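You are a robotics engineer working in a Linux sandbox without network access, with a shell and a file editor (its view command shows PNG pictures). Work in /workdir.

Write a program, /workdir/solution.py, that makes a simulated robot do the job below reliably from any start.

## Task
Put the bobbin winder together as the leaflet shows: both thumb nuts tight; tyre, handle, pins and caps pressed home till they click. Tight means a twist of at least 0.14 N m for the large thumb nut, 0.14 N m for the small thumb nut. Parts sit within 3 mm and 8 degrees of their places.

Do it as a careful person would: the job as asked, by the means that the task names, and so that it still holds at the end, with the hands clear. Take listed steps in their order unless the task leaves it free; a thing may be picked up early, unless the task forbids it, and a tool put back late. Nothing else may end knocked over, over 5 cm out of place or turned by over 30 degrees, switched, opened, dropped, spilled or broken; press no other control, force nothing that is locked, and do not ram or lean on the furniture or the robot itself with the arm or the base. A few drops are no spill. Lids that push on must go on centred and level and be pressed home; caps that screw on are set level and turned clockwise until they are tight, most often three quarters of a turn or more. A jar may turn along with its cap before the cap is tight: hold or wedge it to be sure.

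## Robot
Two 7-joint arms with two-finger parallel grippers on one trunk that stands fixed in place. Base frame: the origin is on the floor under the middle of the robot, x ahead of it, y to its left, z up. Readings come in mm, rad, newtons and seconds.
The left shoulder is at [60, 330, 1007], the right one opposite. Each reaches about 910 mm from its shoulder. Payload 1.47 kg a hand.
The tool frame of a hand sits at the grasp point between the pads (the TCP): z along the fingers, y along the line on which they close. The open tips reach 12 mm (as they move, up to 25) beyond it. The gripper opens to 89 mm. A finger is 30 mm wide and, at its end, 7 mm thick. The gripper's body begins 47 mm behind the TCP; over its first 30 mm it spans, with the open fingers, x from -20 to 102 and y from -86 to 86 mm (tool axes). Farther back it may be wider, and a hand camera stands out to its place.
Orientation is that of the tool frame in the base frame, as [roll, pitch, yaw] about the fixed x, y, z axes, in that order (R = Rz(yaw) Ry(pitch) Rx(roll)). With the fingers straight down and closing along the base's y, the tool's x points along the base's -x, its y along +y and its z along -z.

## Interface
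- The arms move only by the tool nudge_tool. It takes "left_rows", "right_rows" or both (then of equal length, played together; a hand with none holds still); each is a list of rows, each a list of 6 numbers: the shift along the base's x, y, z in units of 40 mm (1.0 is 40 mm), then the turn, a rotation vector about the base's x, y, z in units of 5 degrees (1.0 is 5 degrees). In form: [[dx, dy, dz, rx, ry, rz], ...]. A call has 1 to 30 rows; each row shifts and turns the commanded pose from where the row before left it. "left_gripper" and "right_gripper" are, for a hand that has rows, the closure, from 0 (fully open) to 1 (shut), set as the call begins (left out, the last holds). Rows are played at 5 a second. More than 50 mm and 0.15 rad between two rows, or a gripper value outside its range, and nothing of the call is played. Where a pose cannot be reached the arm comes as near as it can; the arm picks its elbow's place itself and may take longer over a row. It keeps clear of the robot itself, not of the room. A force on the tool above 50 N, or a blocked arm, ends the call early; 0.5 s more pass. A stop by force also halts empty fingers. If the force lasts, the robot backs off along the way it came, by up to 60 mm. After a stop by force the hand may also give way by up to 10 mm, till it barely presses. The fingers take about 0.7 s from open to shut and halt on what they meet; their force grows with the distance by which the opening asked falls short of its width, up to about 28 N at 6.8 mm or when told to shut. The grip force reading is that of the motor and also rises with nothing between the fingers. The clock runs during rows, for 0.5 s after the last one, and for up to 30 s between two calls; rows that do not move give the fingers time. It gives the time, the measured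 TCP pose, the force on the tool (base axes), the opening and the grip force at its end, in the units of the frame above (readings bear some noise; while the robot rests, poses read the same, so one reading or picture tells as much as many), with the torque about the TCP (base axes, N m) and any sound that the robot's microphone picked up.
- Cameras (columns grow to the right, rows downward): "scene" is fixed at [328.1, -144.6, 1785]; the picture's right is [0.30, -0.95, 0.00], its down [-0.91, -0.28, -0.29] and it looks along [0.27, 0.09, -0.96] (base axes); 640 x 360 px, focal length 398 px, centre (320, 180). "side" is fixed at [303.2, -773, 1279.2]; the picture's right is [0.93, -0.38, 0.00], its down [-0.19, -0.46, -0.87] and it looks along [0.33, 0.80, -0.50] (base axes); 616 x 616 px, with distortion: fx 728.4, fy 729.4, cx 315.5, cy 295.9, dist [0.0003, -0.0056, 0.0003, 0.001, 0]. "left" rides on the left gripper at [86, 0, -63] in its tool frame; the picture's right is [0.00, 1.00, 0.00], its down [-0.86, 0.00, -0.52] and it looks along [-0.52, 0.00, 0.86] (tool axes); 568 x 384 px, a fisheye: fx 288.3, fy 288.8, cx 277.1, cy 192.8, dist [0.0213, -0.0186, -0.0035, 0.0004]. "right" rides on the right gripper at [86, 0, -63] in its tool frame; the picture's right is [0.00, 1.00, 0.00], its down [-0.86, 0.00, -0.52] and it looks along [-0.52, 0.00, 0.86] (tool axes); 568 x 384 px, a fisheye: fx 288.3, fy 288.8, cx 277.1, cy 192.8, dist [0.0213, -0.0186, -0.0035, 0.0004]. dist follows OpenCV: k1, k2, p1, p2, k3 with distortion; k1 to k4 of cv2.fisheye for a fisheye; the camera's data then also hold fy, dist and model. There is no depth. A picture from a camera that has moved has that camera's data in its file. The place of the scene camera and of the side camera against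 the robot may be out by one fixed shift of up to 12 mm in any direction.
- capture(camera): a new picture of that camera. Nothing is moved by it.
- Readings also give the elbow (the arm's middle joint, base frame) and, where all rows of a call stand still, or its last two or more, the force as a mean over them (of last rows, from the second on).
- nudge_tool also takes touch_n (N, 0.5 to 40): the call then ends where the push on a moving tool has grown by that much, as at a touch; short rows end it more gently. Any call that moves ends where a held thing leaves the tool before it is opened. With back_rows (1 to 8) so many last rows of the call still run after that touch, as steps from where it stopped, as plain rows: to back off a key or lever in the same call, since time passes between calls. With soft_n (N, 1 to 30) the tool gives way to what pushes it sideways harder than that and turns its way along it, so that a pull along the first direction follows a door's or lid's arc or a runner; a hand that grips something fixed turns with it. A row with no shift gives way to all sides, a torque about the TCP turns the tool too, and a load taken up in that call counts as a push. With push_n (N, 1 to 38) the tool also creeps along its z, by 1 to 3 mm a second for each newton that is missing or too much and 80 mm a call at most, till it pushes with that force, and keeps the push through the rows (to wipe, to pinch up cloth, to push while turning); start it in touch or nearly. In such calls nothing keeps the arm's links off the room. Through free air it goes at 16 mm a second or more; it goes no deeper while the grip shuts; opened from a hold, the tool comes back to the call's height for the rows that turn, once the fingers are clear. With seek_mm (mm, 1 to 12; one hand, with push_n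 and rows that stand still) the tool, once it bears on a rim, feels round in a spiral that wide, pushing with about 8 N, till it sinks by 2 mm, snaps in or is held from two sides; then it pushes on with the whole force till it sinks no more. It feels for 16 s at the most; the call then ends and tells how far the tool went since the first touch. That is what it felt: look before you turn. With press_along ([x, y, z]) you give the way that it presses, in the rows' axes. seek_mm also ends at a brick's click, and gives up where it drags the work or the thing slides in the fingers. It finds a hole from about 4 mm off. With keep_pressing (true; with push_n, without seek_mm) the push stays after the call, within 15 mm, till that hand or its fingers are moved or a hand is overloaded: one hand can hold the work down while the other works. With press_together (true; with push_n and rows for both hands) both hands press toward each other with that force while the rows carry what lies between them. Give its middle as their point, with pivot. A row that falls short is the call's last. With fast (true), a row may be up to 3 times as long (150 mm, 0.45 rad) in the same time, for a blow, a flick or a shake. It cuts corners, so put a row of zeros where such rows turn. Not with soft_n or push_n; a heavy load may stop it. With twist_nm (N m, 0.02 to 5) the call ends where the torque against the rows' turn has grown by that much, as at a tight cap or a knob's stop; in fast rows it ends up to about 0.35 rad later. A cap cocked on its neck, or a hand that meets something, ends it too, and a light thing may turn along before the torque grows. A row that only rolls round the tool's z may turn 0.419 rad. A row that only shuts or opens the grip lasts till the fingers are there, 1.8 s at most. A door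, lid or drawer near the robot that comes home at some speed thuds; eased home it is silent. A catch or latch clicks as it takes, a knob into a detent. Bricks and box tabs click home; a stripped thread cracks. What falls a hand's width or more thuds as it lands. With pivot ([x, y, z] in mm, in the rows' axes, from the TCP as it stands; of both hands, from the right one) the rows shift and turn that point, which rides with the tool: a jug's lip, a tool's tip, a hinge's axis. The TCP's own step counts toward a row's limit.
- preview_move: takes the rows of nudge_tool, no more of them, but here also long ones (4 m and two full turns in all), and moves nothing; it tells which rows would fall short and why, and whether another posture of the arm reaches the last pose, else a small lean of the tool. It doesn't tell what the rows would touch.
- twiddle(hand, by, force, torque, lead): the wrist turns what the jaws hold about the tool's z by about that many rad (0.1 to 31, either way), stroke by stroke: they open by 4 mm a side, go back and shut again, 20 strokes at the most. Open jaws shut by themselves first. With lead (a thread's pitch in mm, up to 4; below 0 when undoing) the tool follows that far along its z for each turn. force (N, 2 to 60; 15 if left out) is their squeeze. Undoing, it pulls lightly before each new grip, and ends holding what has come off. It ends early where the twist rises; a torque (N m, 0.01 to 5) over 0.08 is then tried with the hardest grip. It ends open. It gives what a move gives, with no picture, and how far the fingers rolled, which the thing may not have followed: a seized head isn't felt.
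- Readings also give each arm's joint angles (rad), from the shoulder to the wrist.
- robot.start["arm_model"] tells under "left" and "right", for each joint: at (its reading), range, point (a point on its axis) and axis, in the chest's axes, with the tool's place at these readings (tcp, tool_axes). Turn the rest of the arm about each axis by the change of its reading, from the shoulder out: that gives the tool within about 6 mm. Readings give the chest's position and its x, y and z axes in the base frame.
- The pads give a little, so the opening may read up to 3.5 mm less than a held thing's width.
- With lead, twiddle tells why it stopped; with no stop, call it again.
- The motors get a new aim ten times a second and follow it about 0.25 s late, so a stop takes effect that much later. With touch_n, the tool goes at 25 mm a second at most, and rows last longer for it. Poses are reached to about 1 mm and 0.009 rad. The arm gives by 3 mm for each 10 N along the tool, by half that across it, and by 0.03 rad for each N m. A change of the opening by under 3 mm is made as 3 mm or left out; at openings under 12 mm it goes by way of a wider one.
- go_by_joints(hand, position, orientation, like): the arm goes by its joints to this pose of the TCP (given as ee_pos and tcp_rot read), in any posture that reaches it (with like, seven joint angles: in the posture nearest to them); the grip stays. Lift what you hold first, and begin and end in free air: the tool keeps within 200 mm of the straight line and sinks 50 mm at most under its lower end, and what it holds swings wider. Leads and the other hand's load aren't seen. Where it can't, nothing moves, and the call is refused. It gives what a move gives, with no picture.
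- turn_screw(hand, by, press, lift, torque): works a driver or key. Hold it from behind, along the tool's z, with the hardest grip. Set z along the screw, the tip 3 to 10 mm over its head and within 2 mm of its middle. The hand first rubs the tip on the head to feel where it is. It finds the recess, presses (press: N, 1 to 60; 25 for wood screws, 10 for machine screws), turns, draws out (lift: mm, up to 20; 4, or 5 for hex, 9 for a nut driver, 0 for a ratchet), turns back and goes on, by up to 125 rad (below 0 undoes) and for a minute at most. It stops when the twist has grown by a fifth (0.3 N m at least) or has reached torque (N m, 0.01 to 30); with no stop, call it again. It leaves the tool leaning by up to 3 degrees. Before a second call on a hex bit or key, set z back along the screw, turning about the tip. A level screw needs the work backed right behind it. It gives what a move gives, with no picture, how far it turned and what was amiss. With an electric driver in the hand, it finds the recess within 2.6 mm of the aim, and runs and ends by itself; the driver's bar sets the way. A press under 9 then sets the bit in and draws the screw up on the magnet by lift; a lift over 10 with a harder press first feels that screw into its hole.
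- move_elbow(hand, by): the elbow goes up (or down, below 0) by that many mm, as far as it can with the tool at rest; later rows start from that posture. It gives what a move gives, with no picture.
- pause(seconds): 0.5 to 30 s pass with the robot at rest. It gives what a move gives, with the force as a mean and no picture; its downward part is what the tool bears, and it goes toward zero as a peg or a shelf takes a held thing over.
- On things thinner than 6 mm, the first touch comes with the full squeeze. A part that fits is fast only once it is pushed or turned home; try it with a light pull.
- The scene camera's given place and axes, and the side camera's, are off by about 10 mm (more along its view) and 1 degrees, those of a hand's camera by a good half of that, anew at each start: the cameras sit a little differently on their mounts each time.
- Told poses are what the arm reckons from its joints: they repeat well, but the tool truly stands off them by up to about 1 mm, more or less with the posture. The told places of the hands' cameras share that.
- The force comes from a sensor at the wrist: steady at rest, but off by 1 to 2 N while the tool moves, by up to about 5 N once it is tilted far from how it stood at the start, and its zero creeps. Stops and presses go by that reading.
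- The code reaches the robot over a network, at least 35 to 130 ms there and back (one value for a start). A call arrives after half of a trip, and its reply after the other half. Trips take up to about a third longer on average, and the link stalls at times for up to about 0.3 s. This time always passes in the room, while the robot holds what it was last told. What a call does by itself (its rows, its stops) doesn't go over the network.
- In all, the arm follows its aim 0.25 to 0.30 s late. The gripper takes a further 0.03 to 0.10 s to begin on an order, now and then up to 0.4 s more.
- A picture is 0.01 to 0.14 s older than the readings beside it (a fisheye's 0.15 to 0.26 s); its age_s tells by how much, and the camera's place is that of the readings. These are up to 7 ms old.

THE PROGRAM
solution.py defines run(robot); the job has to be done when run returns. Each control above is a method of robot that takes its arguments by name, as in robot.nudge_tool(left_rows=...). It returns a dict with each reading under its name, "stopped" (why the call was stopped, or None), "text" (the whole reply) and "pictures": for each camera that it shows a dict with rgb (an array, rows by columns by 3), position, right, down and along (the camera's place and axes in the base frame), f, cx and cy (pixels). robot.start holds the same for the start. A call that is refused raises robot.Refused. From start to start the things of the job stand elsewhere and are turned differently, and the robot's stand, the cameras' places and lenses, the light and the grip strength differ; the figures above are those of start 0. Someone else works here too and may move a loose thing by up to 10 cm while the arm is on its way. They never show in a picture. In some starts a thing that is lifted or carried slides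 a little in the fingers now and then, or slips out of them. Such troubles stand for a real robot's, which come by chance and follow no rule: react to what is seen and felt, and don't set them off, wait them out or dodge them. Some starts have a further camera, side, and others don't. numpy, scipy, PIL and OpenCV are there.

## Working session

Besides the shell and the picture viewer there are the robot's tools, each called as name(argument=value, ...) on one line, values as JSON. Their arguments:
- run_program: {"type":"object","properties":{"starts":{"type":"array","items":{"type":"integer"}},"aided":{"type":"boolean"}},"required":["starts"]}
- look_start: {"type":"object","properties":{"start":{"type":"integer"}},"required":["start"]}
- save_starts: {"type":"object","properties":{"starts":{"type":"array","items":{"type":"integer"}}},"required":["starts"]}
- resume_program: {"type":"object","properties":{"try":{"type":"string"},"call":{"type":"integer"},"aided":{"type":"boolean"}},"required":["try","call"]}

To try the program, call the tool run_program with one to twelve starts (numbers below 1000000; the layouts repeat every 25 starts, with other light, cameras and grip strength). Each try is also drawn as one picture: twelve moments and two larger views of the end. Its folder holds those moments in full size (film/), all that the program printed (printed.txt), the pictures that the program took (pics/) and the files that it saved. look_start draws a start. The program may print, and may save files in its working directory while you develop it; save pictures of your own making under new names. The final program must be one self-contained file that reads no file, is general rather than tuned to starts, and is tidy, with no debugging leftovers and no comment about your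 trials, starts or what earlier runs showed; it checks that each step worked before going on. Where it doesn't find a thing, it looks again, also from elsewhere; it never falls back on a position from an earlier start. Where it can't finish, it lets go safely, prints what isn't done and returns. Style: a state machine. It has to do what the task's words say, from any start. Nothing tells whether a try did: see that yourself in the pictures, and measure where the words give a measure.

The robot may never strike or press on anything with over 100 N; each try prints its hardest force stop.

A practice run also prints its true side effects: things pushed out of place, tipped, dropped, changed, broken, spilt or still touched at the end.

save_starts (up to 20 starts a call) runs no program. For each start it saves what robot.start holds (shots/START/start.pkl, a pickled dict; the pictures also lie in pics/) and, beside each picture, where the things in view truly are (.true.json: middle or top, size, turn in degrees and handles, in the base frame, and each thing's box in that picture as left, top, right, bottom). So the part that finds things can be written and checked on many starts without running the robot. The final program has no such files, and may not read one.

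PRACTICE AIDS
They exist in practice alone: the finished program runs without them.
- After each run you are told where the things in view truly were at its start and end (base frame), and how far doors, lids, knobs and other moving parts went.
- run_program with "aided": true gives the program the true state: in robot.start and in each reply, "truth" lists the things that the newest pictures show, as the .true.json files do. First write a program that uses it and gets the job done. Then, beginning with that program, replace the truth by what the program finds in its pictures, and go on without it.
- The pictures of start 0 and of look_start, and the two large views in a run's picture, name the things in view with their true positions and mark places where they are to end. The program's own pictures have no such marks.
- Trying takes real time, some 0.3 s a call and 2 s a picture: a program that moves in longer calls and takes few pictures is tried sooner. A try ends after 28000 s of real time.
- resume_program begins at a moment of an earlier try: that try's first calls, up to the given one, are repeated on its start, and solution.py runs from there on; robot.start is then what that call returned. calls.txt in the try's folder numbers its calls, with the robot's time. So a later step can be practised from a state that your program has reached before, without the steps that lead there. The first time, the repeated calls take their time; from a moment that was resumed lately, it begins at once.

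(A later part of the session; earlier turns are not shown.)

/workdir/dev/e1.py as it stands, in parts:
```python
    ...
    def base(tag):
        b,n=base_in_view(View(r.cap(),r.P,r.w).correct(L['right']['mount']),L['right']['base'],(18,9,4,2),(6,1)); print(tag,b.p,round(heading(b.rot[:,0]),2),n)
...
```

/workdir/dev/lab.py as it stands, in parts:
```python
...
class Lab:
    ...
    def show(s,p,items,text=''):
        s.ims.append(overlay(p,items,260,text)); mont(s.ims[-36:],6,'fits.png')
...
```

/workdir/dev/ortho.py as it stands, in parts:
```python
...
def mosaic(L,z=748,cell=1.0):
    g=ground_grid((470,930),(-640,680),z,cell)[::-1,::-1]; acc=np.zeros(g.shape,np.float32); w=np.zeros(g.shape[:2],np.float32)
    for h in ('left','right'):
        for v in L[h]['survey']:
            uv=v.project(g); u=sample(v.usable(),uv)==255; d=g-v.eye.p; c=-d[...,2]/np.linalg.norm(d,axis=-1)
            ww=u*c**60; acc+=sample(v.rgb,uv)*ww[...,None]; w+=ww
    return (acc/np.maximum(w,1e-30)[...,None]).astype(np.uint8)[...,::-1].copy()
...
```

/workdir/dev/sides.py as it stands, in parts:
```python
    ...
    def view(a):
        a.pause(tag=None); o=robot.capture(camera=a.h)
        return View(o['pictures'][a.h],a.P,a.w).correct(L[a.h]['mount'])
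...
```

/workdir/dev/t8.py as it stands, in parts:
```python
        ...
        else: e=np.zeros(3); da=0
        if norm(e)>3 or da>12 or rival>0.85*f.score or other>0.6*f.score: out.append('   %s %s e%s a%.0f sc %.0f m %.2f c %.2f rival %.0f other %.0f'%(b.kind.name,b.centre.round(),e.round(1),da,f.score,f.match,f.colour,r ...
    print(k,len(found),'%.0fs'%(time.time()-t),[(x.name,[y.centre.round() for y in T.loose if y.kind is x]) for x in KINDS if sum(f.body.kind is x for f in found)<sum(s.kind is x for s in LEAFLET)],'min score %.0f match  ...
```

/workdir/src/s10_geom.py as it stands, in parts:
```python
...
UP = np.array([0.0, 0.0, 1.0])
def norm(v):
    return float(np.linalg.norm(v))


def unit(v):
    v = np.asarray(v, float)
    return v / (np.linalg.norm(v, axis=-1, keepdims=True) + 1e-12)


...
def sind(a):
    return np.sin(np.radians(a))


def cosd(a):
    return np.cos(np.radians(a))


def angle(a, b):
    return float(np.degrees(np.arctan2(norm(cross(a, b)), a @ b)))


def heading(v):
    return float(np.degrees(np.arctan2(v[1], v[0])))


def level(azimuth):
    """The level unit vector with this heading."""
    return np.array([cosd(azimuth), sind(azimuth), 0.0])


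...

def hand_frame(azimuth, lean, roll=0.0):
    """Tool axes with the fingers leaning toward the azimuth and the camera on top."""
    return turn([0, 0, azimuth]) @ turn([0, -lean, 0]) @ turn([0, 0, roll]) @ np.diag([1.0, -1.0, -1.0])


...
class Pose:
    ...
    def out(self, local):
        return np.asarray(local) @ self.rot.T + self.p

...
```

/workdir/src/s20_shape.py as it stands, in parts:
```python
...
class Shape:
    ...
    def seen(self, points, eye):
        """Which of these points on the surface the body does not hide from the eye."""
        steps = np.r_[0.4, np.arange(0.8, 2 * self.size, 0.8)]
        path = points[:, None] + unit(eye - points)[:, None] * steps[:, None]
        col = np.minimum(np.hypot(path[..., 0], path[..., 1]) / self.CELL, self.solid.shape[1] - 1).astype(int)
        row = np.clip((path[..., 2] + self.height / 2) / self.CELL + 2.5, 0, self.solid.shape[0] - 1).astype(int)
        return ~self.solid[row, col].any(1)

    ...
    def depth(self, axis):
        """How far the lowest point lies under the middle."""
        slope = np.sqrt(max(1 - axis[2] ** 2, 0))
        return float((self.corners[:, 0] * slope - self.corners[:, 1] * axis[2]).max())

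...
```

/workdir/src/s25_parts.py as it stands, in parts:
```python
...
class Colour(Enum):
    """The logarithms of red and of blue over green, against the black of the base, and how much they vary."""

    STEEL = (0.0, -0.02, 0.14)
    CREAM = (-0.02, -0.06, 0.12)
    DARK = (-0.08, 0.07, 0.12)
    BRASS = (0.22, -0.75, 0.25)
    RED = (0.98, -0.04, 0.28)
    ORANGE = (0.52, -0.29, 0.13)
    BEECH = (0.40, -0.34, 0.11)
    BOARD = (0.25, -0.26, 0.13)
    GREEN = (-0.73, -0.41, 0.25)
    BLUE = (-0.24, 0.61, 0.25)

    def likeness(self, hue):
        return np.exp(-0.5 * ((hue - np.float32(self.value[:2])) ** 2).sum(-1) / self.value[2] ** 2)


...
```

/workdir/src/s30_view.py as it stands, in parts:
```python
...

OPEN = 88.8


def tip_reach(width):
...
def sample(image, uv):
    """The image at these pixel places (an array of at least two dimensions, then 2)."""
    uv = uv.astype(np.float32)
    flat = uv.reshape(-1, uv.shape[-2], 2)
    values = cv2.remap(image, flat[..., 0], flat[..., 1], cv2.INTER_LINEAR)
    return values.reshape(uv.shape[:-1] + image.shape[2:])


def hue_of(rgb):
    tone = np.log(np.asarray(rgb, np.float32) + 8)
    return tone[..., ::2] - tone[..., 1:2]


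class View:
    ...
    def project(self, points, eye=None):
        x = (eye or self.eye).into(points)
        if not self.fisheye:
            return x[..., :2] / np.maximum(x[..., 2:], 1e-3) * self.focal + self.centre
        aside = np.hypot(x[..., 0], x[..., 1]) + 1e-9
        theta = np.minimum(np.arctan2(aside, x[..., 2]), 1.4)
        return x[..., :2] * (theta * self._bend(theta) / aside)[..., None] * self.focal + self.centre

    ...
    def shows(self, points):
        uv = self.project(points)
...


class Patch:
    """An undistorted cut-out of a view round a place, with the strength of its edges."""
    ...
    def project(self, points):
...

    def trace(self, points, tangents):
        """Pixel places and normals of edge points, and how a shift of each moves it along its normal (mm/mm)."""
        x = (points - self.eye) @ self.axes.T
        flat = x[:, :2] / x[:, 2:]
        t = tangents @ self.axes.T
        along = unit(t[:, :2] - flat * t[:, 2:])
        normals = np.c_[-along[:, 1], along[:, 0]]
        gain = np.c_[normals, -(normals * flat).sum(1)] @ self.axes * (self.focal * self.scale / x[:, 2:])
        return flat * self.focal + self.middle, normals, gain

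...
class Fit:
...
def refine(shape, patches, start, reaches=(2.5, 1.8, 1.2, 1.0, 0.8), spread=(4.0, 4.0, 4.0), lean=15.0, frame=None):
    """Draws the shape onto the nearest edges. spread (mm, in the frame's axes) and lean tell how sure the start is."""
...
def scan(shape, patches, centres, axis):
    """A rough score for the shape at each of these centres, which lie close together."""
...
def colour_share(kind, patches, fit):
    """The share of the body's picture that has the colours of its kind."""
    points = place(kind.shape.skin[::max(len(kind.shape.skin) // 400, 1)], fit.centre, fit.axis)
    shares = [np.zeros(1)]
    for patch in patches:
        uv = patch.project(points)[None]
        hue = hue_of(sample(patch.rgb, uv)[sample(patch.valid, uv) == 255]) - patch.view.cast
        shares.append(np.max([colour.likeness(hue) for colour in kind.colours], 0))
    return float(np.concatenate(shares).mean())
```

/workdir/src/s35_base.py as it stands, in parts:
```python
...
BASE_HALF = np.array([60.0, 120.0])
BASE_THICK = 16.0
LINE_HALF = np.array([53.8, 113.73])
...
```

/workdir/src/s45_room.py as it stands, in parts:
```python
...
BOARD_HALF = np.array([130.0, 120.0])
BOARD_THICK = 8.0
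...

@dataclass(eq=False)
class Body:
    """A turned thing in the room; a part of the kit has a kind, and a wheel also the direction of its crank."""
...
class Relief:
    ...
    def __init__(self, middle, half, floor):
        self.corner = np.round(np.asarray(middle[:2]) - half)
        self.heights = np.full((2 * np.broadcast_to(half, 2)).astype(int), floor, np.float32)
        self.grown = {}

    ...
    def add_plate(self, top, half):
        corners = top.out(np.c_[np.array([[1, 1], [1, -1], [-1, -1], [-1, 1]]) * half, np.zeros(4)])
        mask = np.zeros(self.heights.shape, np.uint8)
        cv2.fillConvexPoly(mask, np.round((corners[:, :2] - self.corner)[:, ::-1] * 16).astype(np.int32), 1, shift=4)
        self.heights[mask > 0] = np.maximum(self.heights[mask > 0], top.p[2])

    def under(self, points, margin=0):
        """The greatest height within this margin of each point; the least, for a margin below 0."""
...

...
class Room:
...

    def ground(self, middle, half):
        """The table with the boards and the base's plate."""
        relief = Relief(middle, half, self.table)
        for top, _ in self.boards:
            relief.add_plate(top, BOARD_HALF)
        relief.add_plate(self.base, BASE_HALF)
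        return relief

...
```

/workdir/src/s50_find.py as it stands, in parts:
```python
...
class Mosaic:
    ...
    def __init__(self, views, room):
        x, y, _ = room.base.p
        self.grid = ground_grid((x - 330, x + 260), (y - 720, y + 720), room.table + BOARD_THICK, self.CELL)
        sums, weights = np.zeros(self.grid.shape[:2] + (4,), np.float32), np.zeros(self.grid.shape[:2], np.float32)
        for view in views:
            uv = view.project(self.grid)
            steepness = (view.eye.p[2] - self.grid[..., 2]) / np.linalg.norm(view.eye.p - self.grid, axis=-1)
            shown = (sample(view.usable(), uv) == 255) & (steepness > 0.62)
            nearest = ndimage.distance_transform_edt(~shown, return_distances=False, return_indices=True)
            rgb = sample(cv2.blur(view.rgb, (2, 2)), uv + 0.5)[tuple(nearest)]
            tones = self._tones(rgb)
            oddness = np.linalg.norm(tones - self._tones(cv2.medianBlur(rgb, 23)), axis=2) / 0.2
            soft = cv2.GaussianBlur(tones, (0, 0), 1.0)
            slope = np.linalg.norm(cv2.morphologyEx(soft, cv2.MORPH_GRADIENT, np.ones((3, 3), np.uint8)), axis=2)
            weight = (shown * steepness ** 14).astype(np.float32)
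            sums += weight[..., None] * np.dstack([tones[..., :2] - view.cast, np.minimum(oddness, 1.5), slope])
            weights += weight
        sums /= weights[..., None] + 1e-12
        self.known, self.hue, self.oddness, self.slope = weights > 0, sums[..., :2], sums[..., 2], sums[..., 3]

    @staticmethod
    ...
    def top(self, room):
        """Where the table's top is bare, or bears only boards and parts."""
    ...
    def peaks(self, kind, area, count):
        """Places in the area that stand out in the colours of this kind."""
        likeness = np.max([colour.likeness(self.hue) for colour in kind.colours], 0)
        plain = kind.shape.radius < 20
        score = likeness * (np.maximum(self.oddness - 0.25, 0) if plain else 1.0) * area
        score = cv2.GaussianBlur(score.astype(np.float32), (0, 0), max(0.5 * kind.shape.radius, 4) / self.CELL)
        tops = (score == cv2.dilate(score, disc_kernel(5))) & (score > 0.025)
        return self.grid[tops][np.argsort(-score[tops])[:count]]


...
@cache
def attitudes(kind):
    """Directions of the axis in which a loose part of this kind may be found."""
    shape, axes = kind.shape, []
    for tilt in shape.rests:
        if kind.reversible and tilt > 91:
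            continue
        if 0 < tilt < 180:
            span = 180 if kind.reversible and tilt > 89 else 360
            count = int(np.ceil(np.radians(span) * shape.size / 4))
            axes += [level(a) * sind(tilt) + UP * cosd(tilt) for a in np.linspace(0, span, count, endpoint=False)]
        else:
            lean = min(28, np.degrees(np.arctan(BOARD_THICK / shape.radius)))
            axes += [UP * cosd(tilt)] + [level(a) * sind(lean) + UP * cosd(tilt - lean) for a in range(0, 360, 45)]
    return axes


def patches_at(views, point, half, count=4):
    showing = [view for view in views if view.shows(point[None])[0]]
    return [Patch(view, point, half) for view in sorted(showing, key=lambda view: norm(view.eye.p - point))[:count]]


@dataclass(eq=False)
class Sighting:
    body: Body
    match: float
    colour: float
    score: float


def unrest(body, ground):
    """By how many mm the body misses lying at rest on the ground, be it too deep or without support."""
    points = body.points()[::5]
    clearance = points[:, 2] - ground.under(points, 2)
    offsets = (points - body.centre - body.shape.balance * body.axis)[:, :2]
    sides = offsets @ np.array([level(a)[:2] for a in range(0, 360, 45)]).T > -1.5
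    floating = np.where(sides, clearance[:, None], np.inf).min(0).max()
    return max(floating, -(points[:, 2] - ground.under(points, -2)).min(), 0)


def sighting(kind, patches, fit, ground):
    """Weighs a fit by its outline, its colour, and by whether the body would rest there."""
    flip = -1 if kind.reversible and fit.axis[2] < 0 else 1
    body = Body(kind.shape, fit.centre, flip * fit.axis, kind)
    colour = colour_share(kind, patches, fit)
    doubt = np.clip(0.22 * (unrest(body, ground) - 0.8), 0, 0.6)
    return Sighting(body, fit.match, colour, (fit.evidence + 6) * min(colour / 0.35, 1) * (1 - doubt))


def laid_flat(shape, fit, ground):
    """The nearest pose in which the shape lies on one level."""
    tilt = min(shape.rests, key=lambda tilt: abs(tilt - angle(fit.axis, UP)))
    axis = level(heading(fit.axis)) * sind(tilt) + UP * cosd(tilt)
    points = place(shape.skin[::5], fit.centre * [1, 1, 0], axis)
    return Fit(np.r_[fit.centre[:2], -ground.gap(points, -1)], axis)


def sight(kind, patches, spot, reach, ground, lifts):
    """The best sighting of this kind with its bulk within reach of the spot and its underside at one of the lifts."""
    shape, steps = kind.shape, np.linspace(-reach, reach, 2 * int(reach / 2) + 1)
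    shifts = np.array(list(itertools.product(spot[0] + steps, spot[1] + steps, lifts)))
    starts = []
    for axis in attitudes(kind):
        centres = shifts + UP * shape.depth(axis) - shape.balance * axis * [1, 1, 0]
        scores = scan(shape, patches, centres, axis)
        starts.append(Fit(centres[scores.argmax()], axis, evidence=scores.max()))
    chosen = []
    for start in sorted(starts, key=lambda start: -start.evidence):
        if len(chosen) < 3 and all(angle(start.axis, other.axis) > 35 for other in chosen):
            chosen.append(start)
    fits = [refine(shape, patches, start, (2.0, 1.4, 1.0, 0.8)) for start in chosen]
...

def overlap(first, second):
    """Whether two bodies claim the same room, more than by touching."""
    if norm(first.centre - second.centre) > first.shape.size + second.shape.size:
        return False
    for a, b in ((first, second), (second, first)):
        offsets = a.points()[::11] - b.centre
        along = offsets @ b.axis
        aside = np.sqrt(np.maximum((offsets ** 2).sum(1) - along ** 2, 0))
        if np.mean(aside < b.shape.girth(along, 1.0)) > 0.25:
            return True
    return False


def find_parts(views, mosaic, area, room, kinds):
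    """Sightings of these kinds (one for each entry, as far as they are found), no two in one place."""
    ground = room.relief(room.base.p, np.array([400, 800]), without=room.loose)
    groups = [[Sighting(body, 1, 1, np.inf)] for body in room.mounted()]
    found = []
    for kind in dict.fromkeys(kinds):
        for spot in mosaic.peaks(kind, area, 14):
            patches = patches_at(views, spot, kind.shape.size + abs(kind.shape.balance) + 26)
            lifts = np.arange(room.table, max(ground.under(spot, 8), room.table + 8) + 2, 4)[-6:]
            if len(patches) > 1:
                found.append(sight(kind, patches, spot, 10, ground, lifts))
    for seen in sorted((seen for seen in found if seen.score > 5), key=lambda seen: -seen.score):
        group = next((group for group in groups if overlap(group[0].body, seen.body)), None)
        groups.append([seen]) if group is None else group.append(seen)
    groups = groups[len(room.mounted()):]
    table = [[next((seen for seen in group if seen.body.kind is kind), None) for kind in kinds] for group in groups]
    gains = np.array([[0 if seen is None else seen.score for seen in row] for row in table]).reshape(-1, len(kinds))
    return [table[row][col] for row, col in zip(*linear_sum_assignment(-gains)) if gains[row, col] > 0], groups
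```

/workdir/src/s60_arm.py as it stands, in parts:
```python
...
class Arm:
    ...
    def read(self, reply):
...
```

View /tmp/a.png

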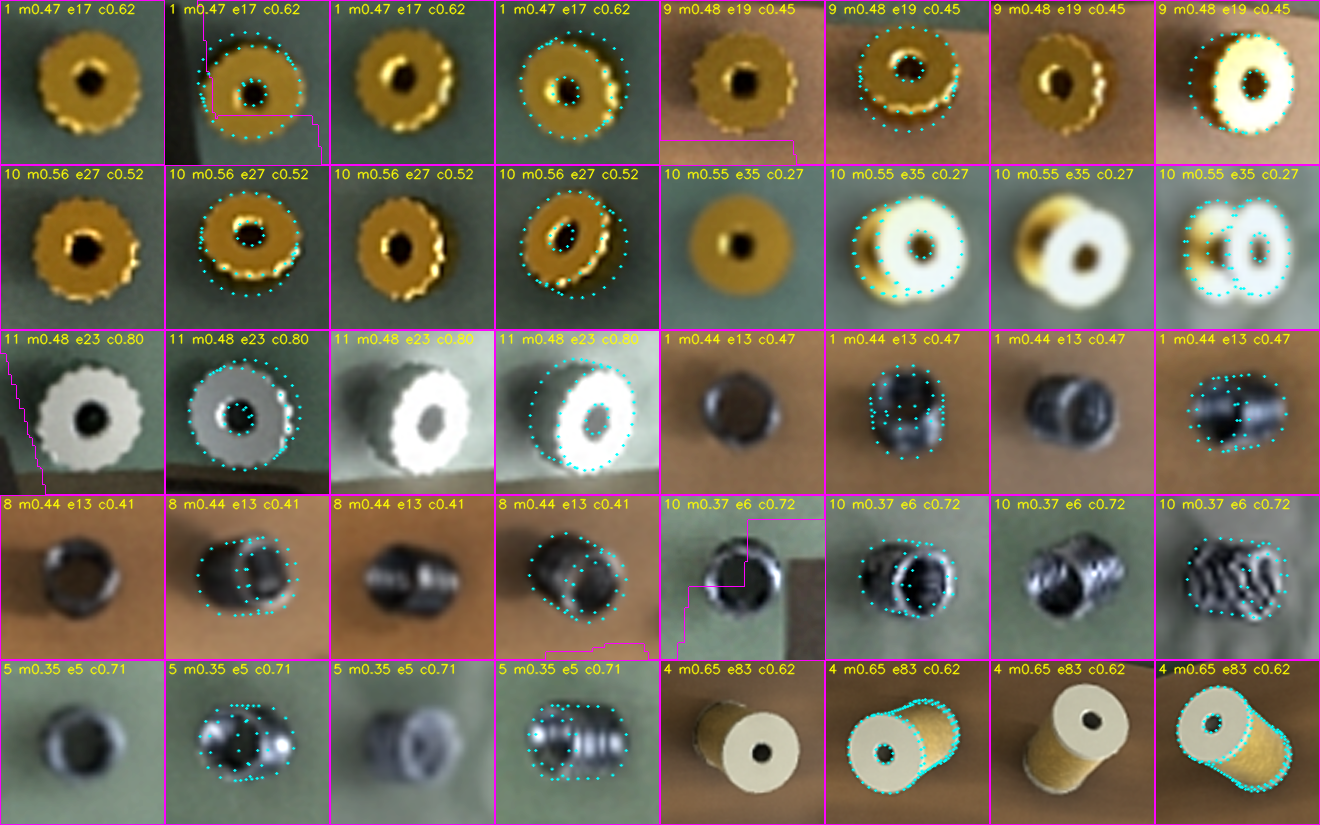

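```bash
cd /workdir && python - <<'E'
s=open('src/s50_find.py').read()
s=s.replace("np.zeros(self.grid.shape[:2] + (4,), np.float32), np.zeros(self.grid.shape[:2], np.float32)","np.zeros(self.grid.shape[:2] + (5,)), np.zeros(self.grid.shape[:2])")
s=s.replace('''            weight = (shown * steepness ** 14).astype(np.float32)
            sums += weight[..., None] * np.dstack([tones[..., :2] - view.cast, np.minimum(oddness, 1.5), slope])
            weights += weight
        sums /= weights[..., None] + 1e-12
        self.known, self.hue, self.oddness, self.slope = weights > 0, sums[..., :2], sums[..., 2], sums[..., 3]
''','''            layers = np.dstack([tones[..., :2] - view.cast, np.minimum(oddness, 1.5), slope, rgb.min(2) > GLARE])
            weight = shown * steepness ** 40
            sums += weight[..., None] * layers
            weights += weight
        sums = (sums / (weights[..., None] + 1e-30)).astype(np.float32)
        self.known, self.hue = weights > 0, sums[..., :2]
        self.oddness, self.slope, self.glare = np.moveaxis(sums[..., 2:], 2, 0)
''')
s=s.replace('''        likeness = np.max([colour.likeness(self.hue) for colour in kind.colours], 0)
        plain''','''        likeness = np.max([0.5 * self.glare] + [colour.likeness(self.hue) for colour in kind.colours], 0)
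        plain''')
i=s.index("@cache\ndef attitudes"); j=s.index("@dataclass(eq=False)\nclass Sighting")
s=s[:i]+'''@cache
def attitudes(kind):
    """Directions of the axis in which a loose part of this kind may be found, by families."""
    shape, families = kind.shape, []
    for tilt in shape.rests:
        if kind.reversible and tilt > 91:
            continue
        if 0 < tilt < 180:
            span = 180 if kind.reversible and tilt > 89 else 360
            yaws = np.linspace(0, span, int(np.ceil(np.radians(span) * shape.size / 4)), endpoint=False)
            families.append([level(yaw) * sind(tilt) + UP * cosd(tilt) for yaw in yaws])
        else:
            lean = min(28, np.degrees(np.arctan(BOARD_THICK / shape.radius)))
            families.append([UP * cosd(tilt)])
            families.append([level(yaw) * sind(lean) + UP * cosd(tilt - lean) for yaw in range(0, 360, 45)])
    return families


def patches_at(views, room, point, half, count=4):
    """Cut-outs from the nearest views, in which the edges of the base and of the boards do not count."""
    showing = [view for view in views if view.shows(point[None])[0]]
    patches = [Patch(view, point, half) for view in sorted(showing, key=lambda view: norm(view.eye.p - point))[:count]]
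    for patch in patches:
        patch.ignore(room.rims())
    return patches


'''+s[j:]
s=s.replace("range(0, 360, 45)]).T > -1.5","range(0, 360, 45)]).T > 2.5")
i=s.index("def unrest("); j=s.index("def overlap(")
s=s[:i]+'''def unrest(body, ground):
    """By how many mm the body misses lying at rest on the ground, be it too deep or without support."""
    points = body.points()[::5]
    clearance = points[:, 2] - ground.under(points, 2)
    offsets = (points - body.centre - body.shape.balance * body.axis)[:, :2]
    sides = offsets @ np.array([level(a)[:2] for a in range(0, 360, 45)]).T > 2.5
    floating = np.where(sides, clearance[:, None], np.inf).min(0).max()
    return max(floating, -(points[:, 2] - ground.under(points, -4)).min(), 0)


def sighting(kind, patches, fit, ground, trust):
    """Weighs a fit by its outline, its colour, and by whether the body would rest there."""
    flip = -1 if kind.reversible and fit.axis[2] < 0 else 1
    body = Body(kind.shape, fit.centre, flip * fit.axis, kind)
    colour = colour_share(kind, patches, fit)
    doubt = np.clip(0.22 * (unrest(body, ground) - 1.0), 0, 0.55)
    return Sighting(body, fit.match, colour, trust * (fit.evidence + 6) * min(colour / 0.35, 1) * (1 - doubt))


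def laid_flat(shape, fit, table):
    """The nearest pose in which the shape lies on the table, or a whole number of boards above it."""
    tilt = min(shape.rests, key=lambda tilt: abs(tilt - angle(fit.axis, UP)))
    axis = level(heading(fit.axis)) * sind(tilt) + UP * cosd(tilt)
    boards = max(np.round((fit.centre[2] - shape.depth(axis) - table) / BOARD_THICK), 0)
    return Fit(np.r_[fit.centre[:2], table + boards * BOARD_THICK + shape.depth(axis)], axis)


def settle(kind, patches, starts, ground):
    """The best sighting that these rough fits lead to, free or laid flat."""
    found = []
    for start in starts:
        free = refine(kind.shape, patches, start, (2.0, 1.4, 1.0, 0.8))
        flat = refine(kind.shape, patches, laid_flat(kind.shape, free, ground.floor), (1.4, 1.0, 0.8), (3, 3, 0.25), 0.1)
        found += [sighting(kind, patches, free, ground, 0.9), sighting(kind, patches, flat, ground, 1.0)]
    return max(found, key=lambda seen: seen.score, default=None)


def sight(kind, patches, spot, reach, ground):
    """The best sighting of this kind with its bulk within reach of the spot, or None."""
    shape, steps = kind.shape, np.linspace(-reach, reach, 2 * int(reach / 2) + 1)
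    lifts = np.arange(ground.under(spot, -12), ground.under(spot, 12) + 10, 4)[:8]
    shifts = np.array(list(itertools.product(spot[0] + steps, spot[1] + steps, lifts)))

    def rough(axis):
        centres = shifts + UP * shape.depth(axis) - shape.balance * axis * [1, 1, 0]
        scores = scan(shape, patches, centres, axis)
        return Fit(centres[scores.argmax()], axis, evidence=scores.max() / len(patches))

    starts = []
    for family in attitudes(kind):
        fits = sorted(map(rough, family), key=lambda fit: -fit.evidence)
        starts += fits[:1] + [fit for fit in fits if angle(fit.axis, fits[0].axis) > 120][:1]
    least = max(0.6 * max(start.evidence for start in starts), 2)
    return settle(kind, patches, [start for start in starts if start.evidence > least], ground)


'''+s[j:]
i=s.index("        for spot in mosaic.peaks"); j=s.index("    for seen in sorted(")
s=s[:i]+'''        reach = 8 + 0.15 * kind.shape.height
        for spot in mosaic.peaks(kind, area, 22):
            patches = patches_at(views, room, spot, kind.shape.size + abs(kind.shape.balance) + reach + 16)
            if len(patches) > 1:
                found.append(sight(kind, patches, spot, reach, ground))
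'''+s[j:]
s=s.replace("(seen for seen in found if seen.score > 5)","(seen for seen in found if seen and seen.score > 5)")
open('src/s50_find.py','w').write(s)

s=open('src/s45_room.py').read()
s=s.replace("        self.corner = np.round(np.asarray(middle[:2]) - half)\n","        self.corner, self.floor = np.round(np.asarray(middle[:2]) - half), floor\n")
s=s.replace("corners = top.out(np.c_[np.array([[1, 1], [1, -1], [-1, -1], [-1, 1]]) * half, np.zeros(4)])","corners = top.out(rectangle(half))")
s=s.replace('''    def ground(self, middle, half):''','''    def rims(self):
        """The corners of the rectangles that the base and the boards show."""
        rims = [self.base.out(rectangle(half, z)) for half, z in ((LINE_HALF, 0), (BASE_HALF, 0), (BASE_HALF, -BASE_THICK))]
        return rims + [top.out(rectangle(BOARD_HALF, z)) for top, _ in self.boards for z in (0, -BOARD_THICK)]

    def ground(self, middle, half):''')
open('src/s45_room.py','w').write(s)

s=open('src/s10_geom.py').read()
s=s.replace('''def hand_frame(''','''def rectangle(half, z=0.0):
    return np.c_[np.array([[1, 1], [1, -1], [-1, -1], [-1, 1]]) * half, np.full(4, z)]


def hand_frame(''')
open('src/s10_geom.py','w').write(s)

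s=open('src/s30_view.py').read()
s=s.replace("OPEN = 88.8\n","OPEN = 88.8\nGLARE = 205\n")
s=s.replace('''    def trace(self, points, tangents):''','''    def ignore(self, polygons):
        for corners in polygons:
            for a, b in zip(corners, np.roll(corners, -1, 0)):
                line = np.linspace(a, b, 12)
                line = line[unit(line - self.eye) @ self.axes[2] > 0.5]
                cv2.polylines(self.valid, [np.round(self.project(line)).astype(np.int32)], False, 0, 2)

    def trace(self, points, tangents):''')
s=s.replace('''        hue = hue_of(sample(patch.rgb, uv)[sample(patch.valid, uv) == 255]) - patch.view.cast
        shares.append(np.max([colour.likeness(hue) for colour in kind.colours], 0))''','''        rgb = sample(patch.rgb, uv)[sample(patch.valid, uv) == 255]
        likeness = [colour.likeness(hue_of(rgb) - patch.view.cast) for colour in kind.colours]
        shares.append(np.max([0.5 * (rgb.min(1) > GLARE)] + likeness, 0))''')
open('src/s30_view.py','w').write(s)
s=open('src/s25_parts.py').read()
s=s.replace("DARK = (-0.08, 0.07, 0.12)","DARK = (-0.05, 0.07, 0.19)")
open('src/s25_parts.py','w').write(s)
E
cd dev; sed -i 's/rival>0.85/rival>0.95/' t8.py; (python t8.py 0 1 2 3 4 5 > /tmp/x1 & python t8.py 6 7 8 9 10 11 > /tmp/x2; wait); cat /tmp/x1 /tmp/x2 | grep .
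```

```text
0 18 29s [] min score 12 match 0.36
   small thumb nut [723. 452. 756.] e[-0.2 -0.1  0.8] a0 sc 22 m 0.49 c 0.60 rival 25 other 10
1 17 30s [('cotton spool', [array([779., 258., 771.])])] min score 15 match 0.34
   spacer [ 760. -269.  754.] e[0.1 0.2 1.1] a0 sc 27 m 0.48 c 0.57 rival 26 other 8
   spacer [ 775. -224.  754.] e[-0.2  0.2  1.2] a0 sc 23 m 0.45 c 0.45 rival 24 other 8
2 18 30s [] min score 11 match 0.37
   small thumb nut [767. 220. 756.] e[-0.1 -0.   0.1] a0 sc 26 m 0.49 c 0.59 rival 28 other 6
   spacer [562.  43. 746.] e[-0.5 -0.   0.9] a0 sc 27 m 0.49 c 0.58 rival 26 other 6
3 18 31s [] min score 8 match 0.36
   small thumb nut [635. 543. 747.] e[ 0.5 -0.5  1.7] a22 sc 20 m 0.53 c 0.59 rival 26 other 10
4 18 29s [] min score 14 match 0.41
   spacer [ 525. -239.  747.] e[0.  0.  0.2] a2 sc 27 m 0.53 c 0.46 rival 26 other 8
   spacer [ 699. -403.  754.] e[1.3 1.  0.7] a20 sc 14 m 0.41 c 0.60 rival 9 other 8
5 18 26s [] min score 9 match 0.32
6 18 30s [] min score 14 match 0.38
   small thumb nut [514. 403. 748.] e[-0.8 -0.3  1.8] a21 sc 24 m 0.53 c 0.65 rival 18 other 6
7 18 32s [] min score 15 match 0.40
8 17 31s [('cotton spool', [array([722., 316., 770.])])] min score 6 match 0.35
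   tension spring [ 446. -290.  756.] e[-118.8 -675.3    1.2] a73 sc 6 m 0.40 c 0.40 rival 0 other 0
9 18 32s [] min score 18 match 0.39
   small thumb nut [796. 285. 756.] e[-0.1  0.5  0.5] a0 sc 24 m 0.47 c 0.49 rival 27 other 0
   spacer [ 682. -288.  754.] e[0.2 0.2 1.4] a0 sc 24 m 0.45 c 0.56 rival 26 other 6
10 18 28s [] min score 11 match 0.38
   small thumb nut [684. 413. 747.] e[-0.4 -0.2  0.6] a0 sc 32 m 0.55 c 0.52 rival 31 other 10
   tension spring [532. 158. 746.] e[-0.   1.  -1.3] a4 sc 11 m 0.38 c 0.83 rival 0 other 7
11 18 28s [] min score 12 match 0.33
   brass bobbin [ 629. -319.  751.] e[-0.  -0.1 -0.1] a1 sc 30 m 0.54 c 0.45 rival 31 other 7
```

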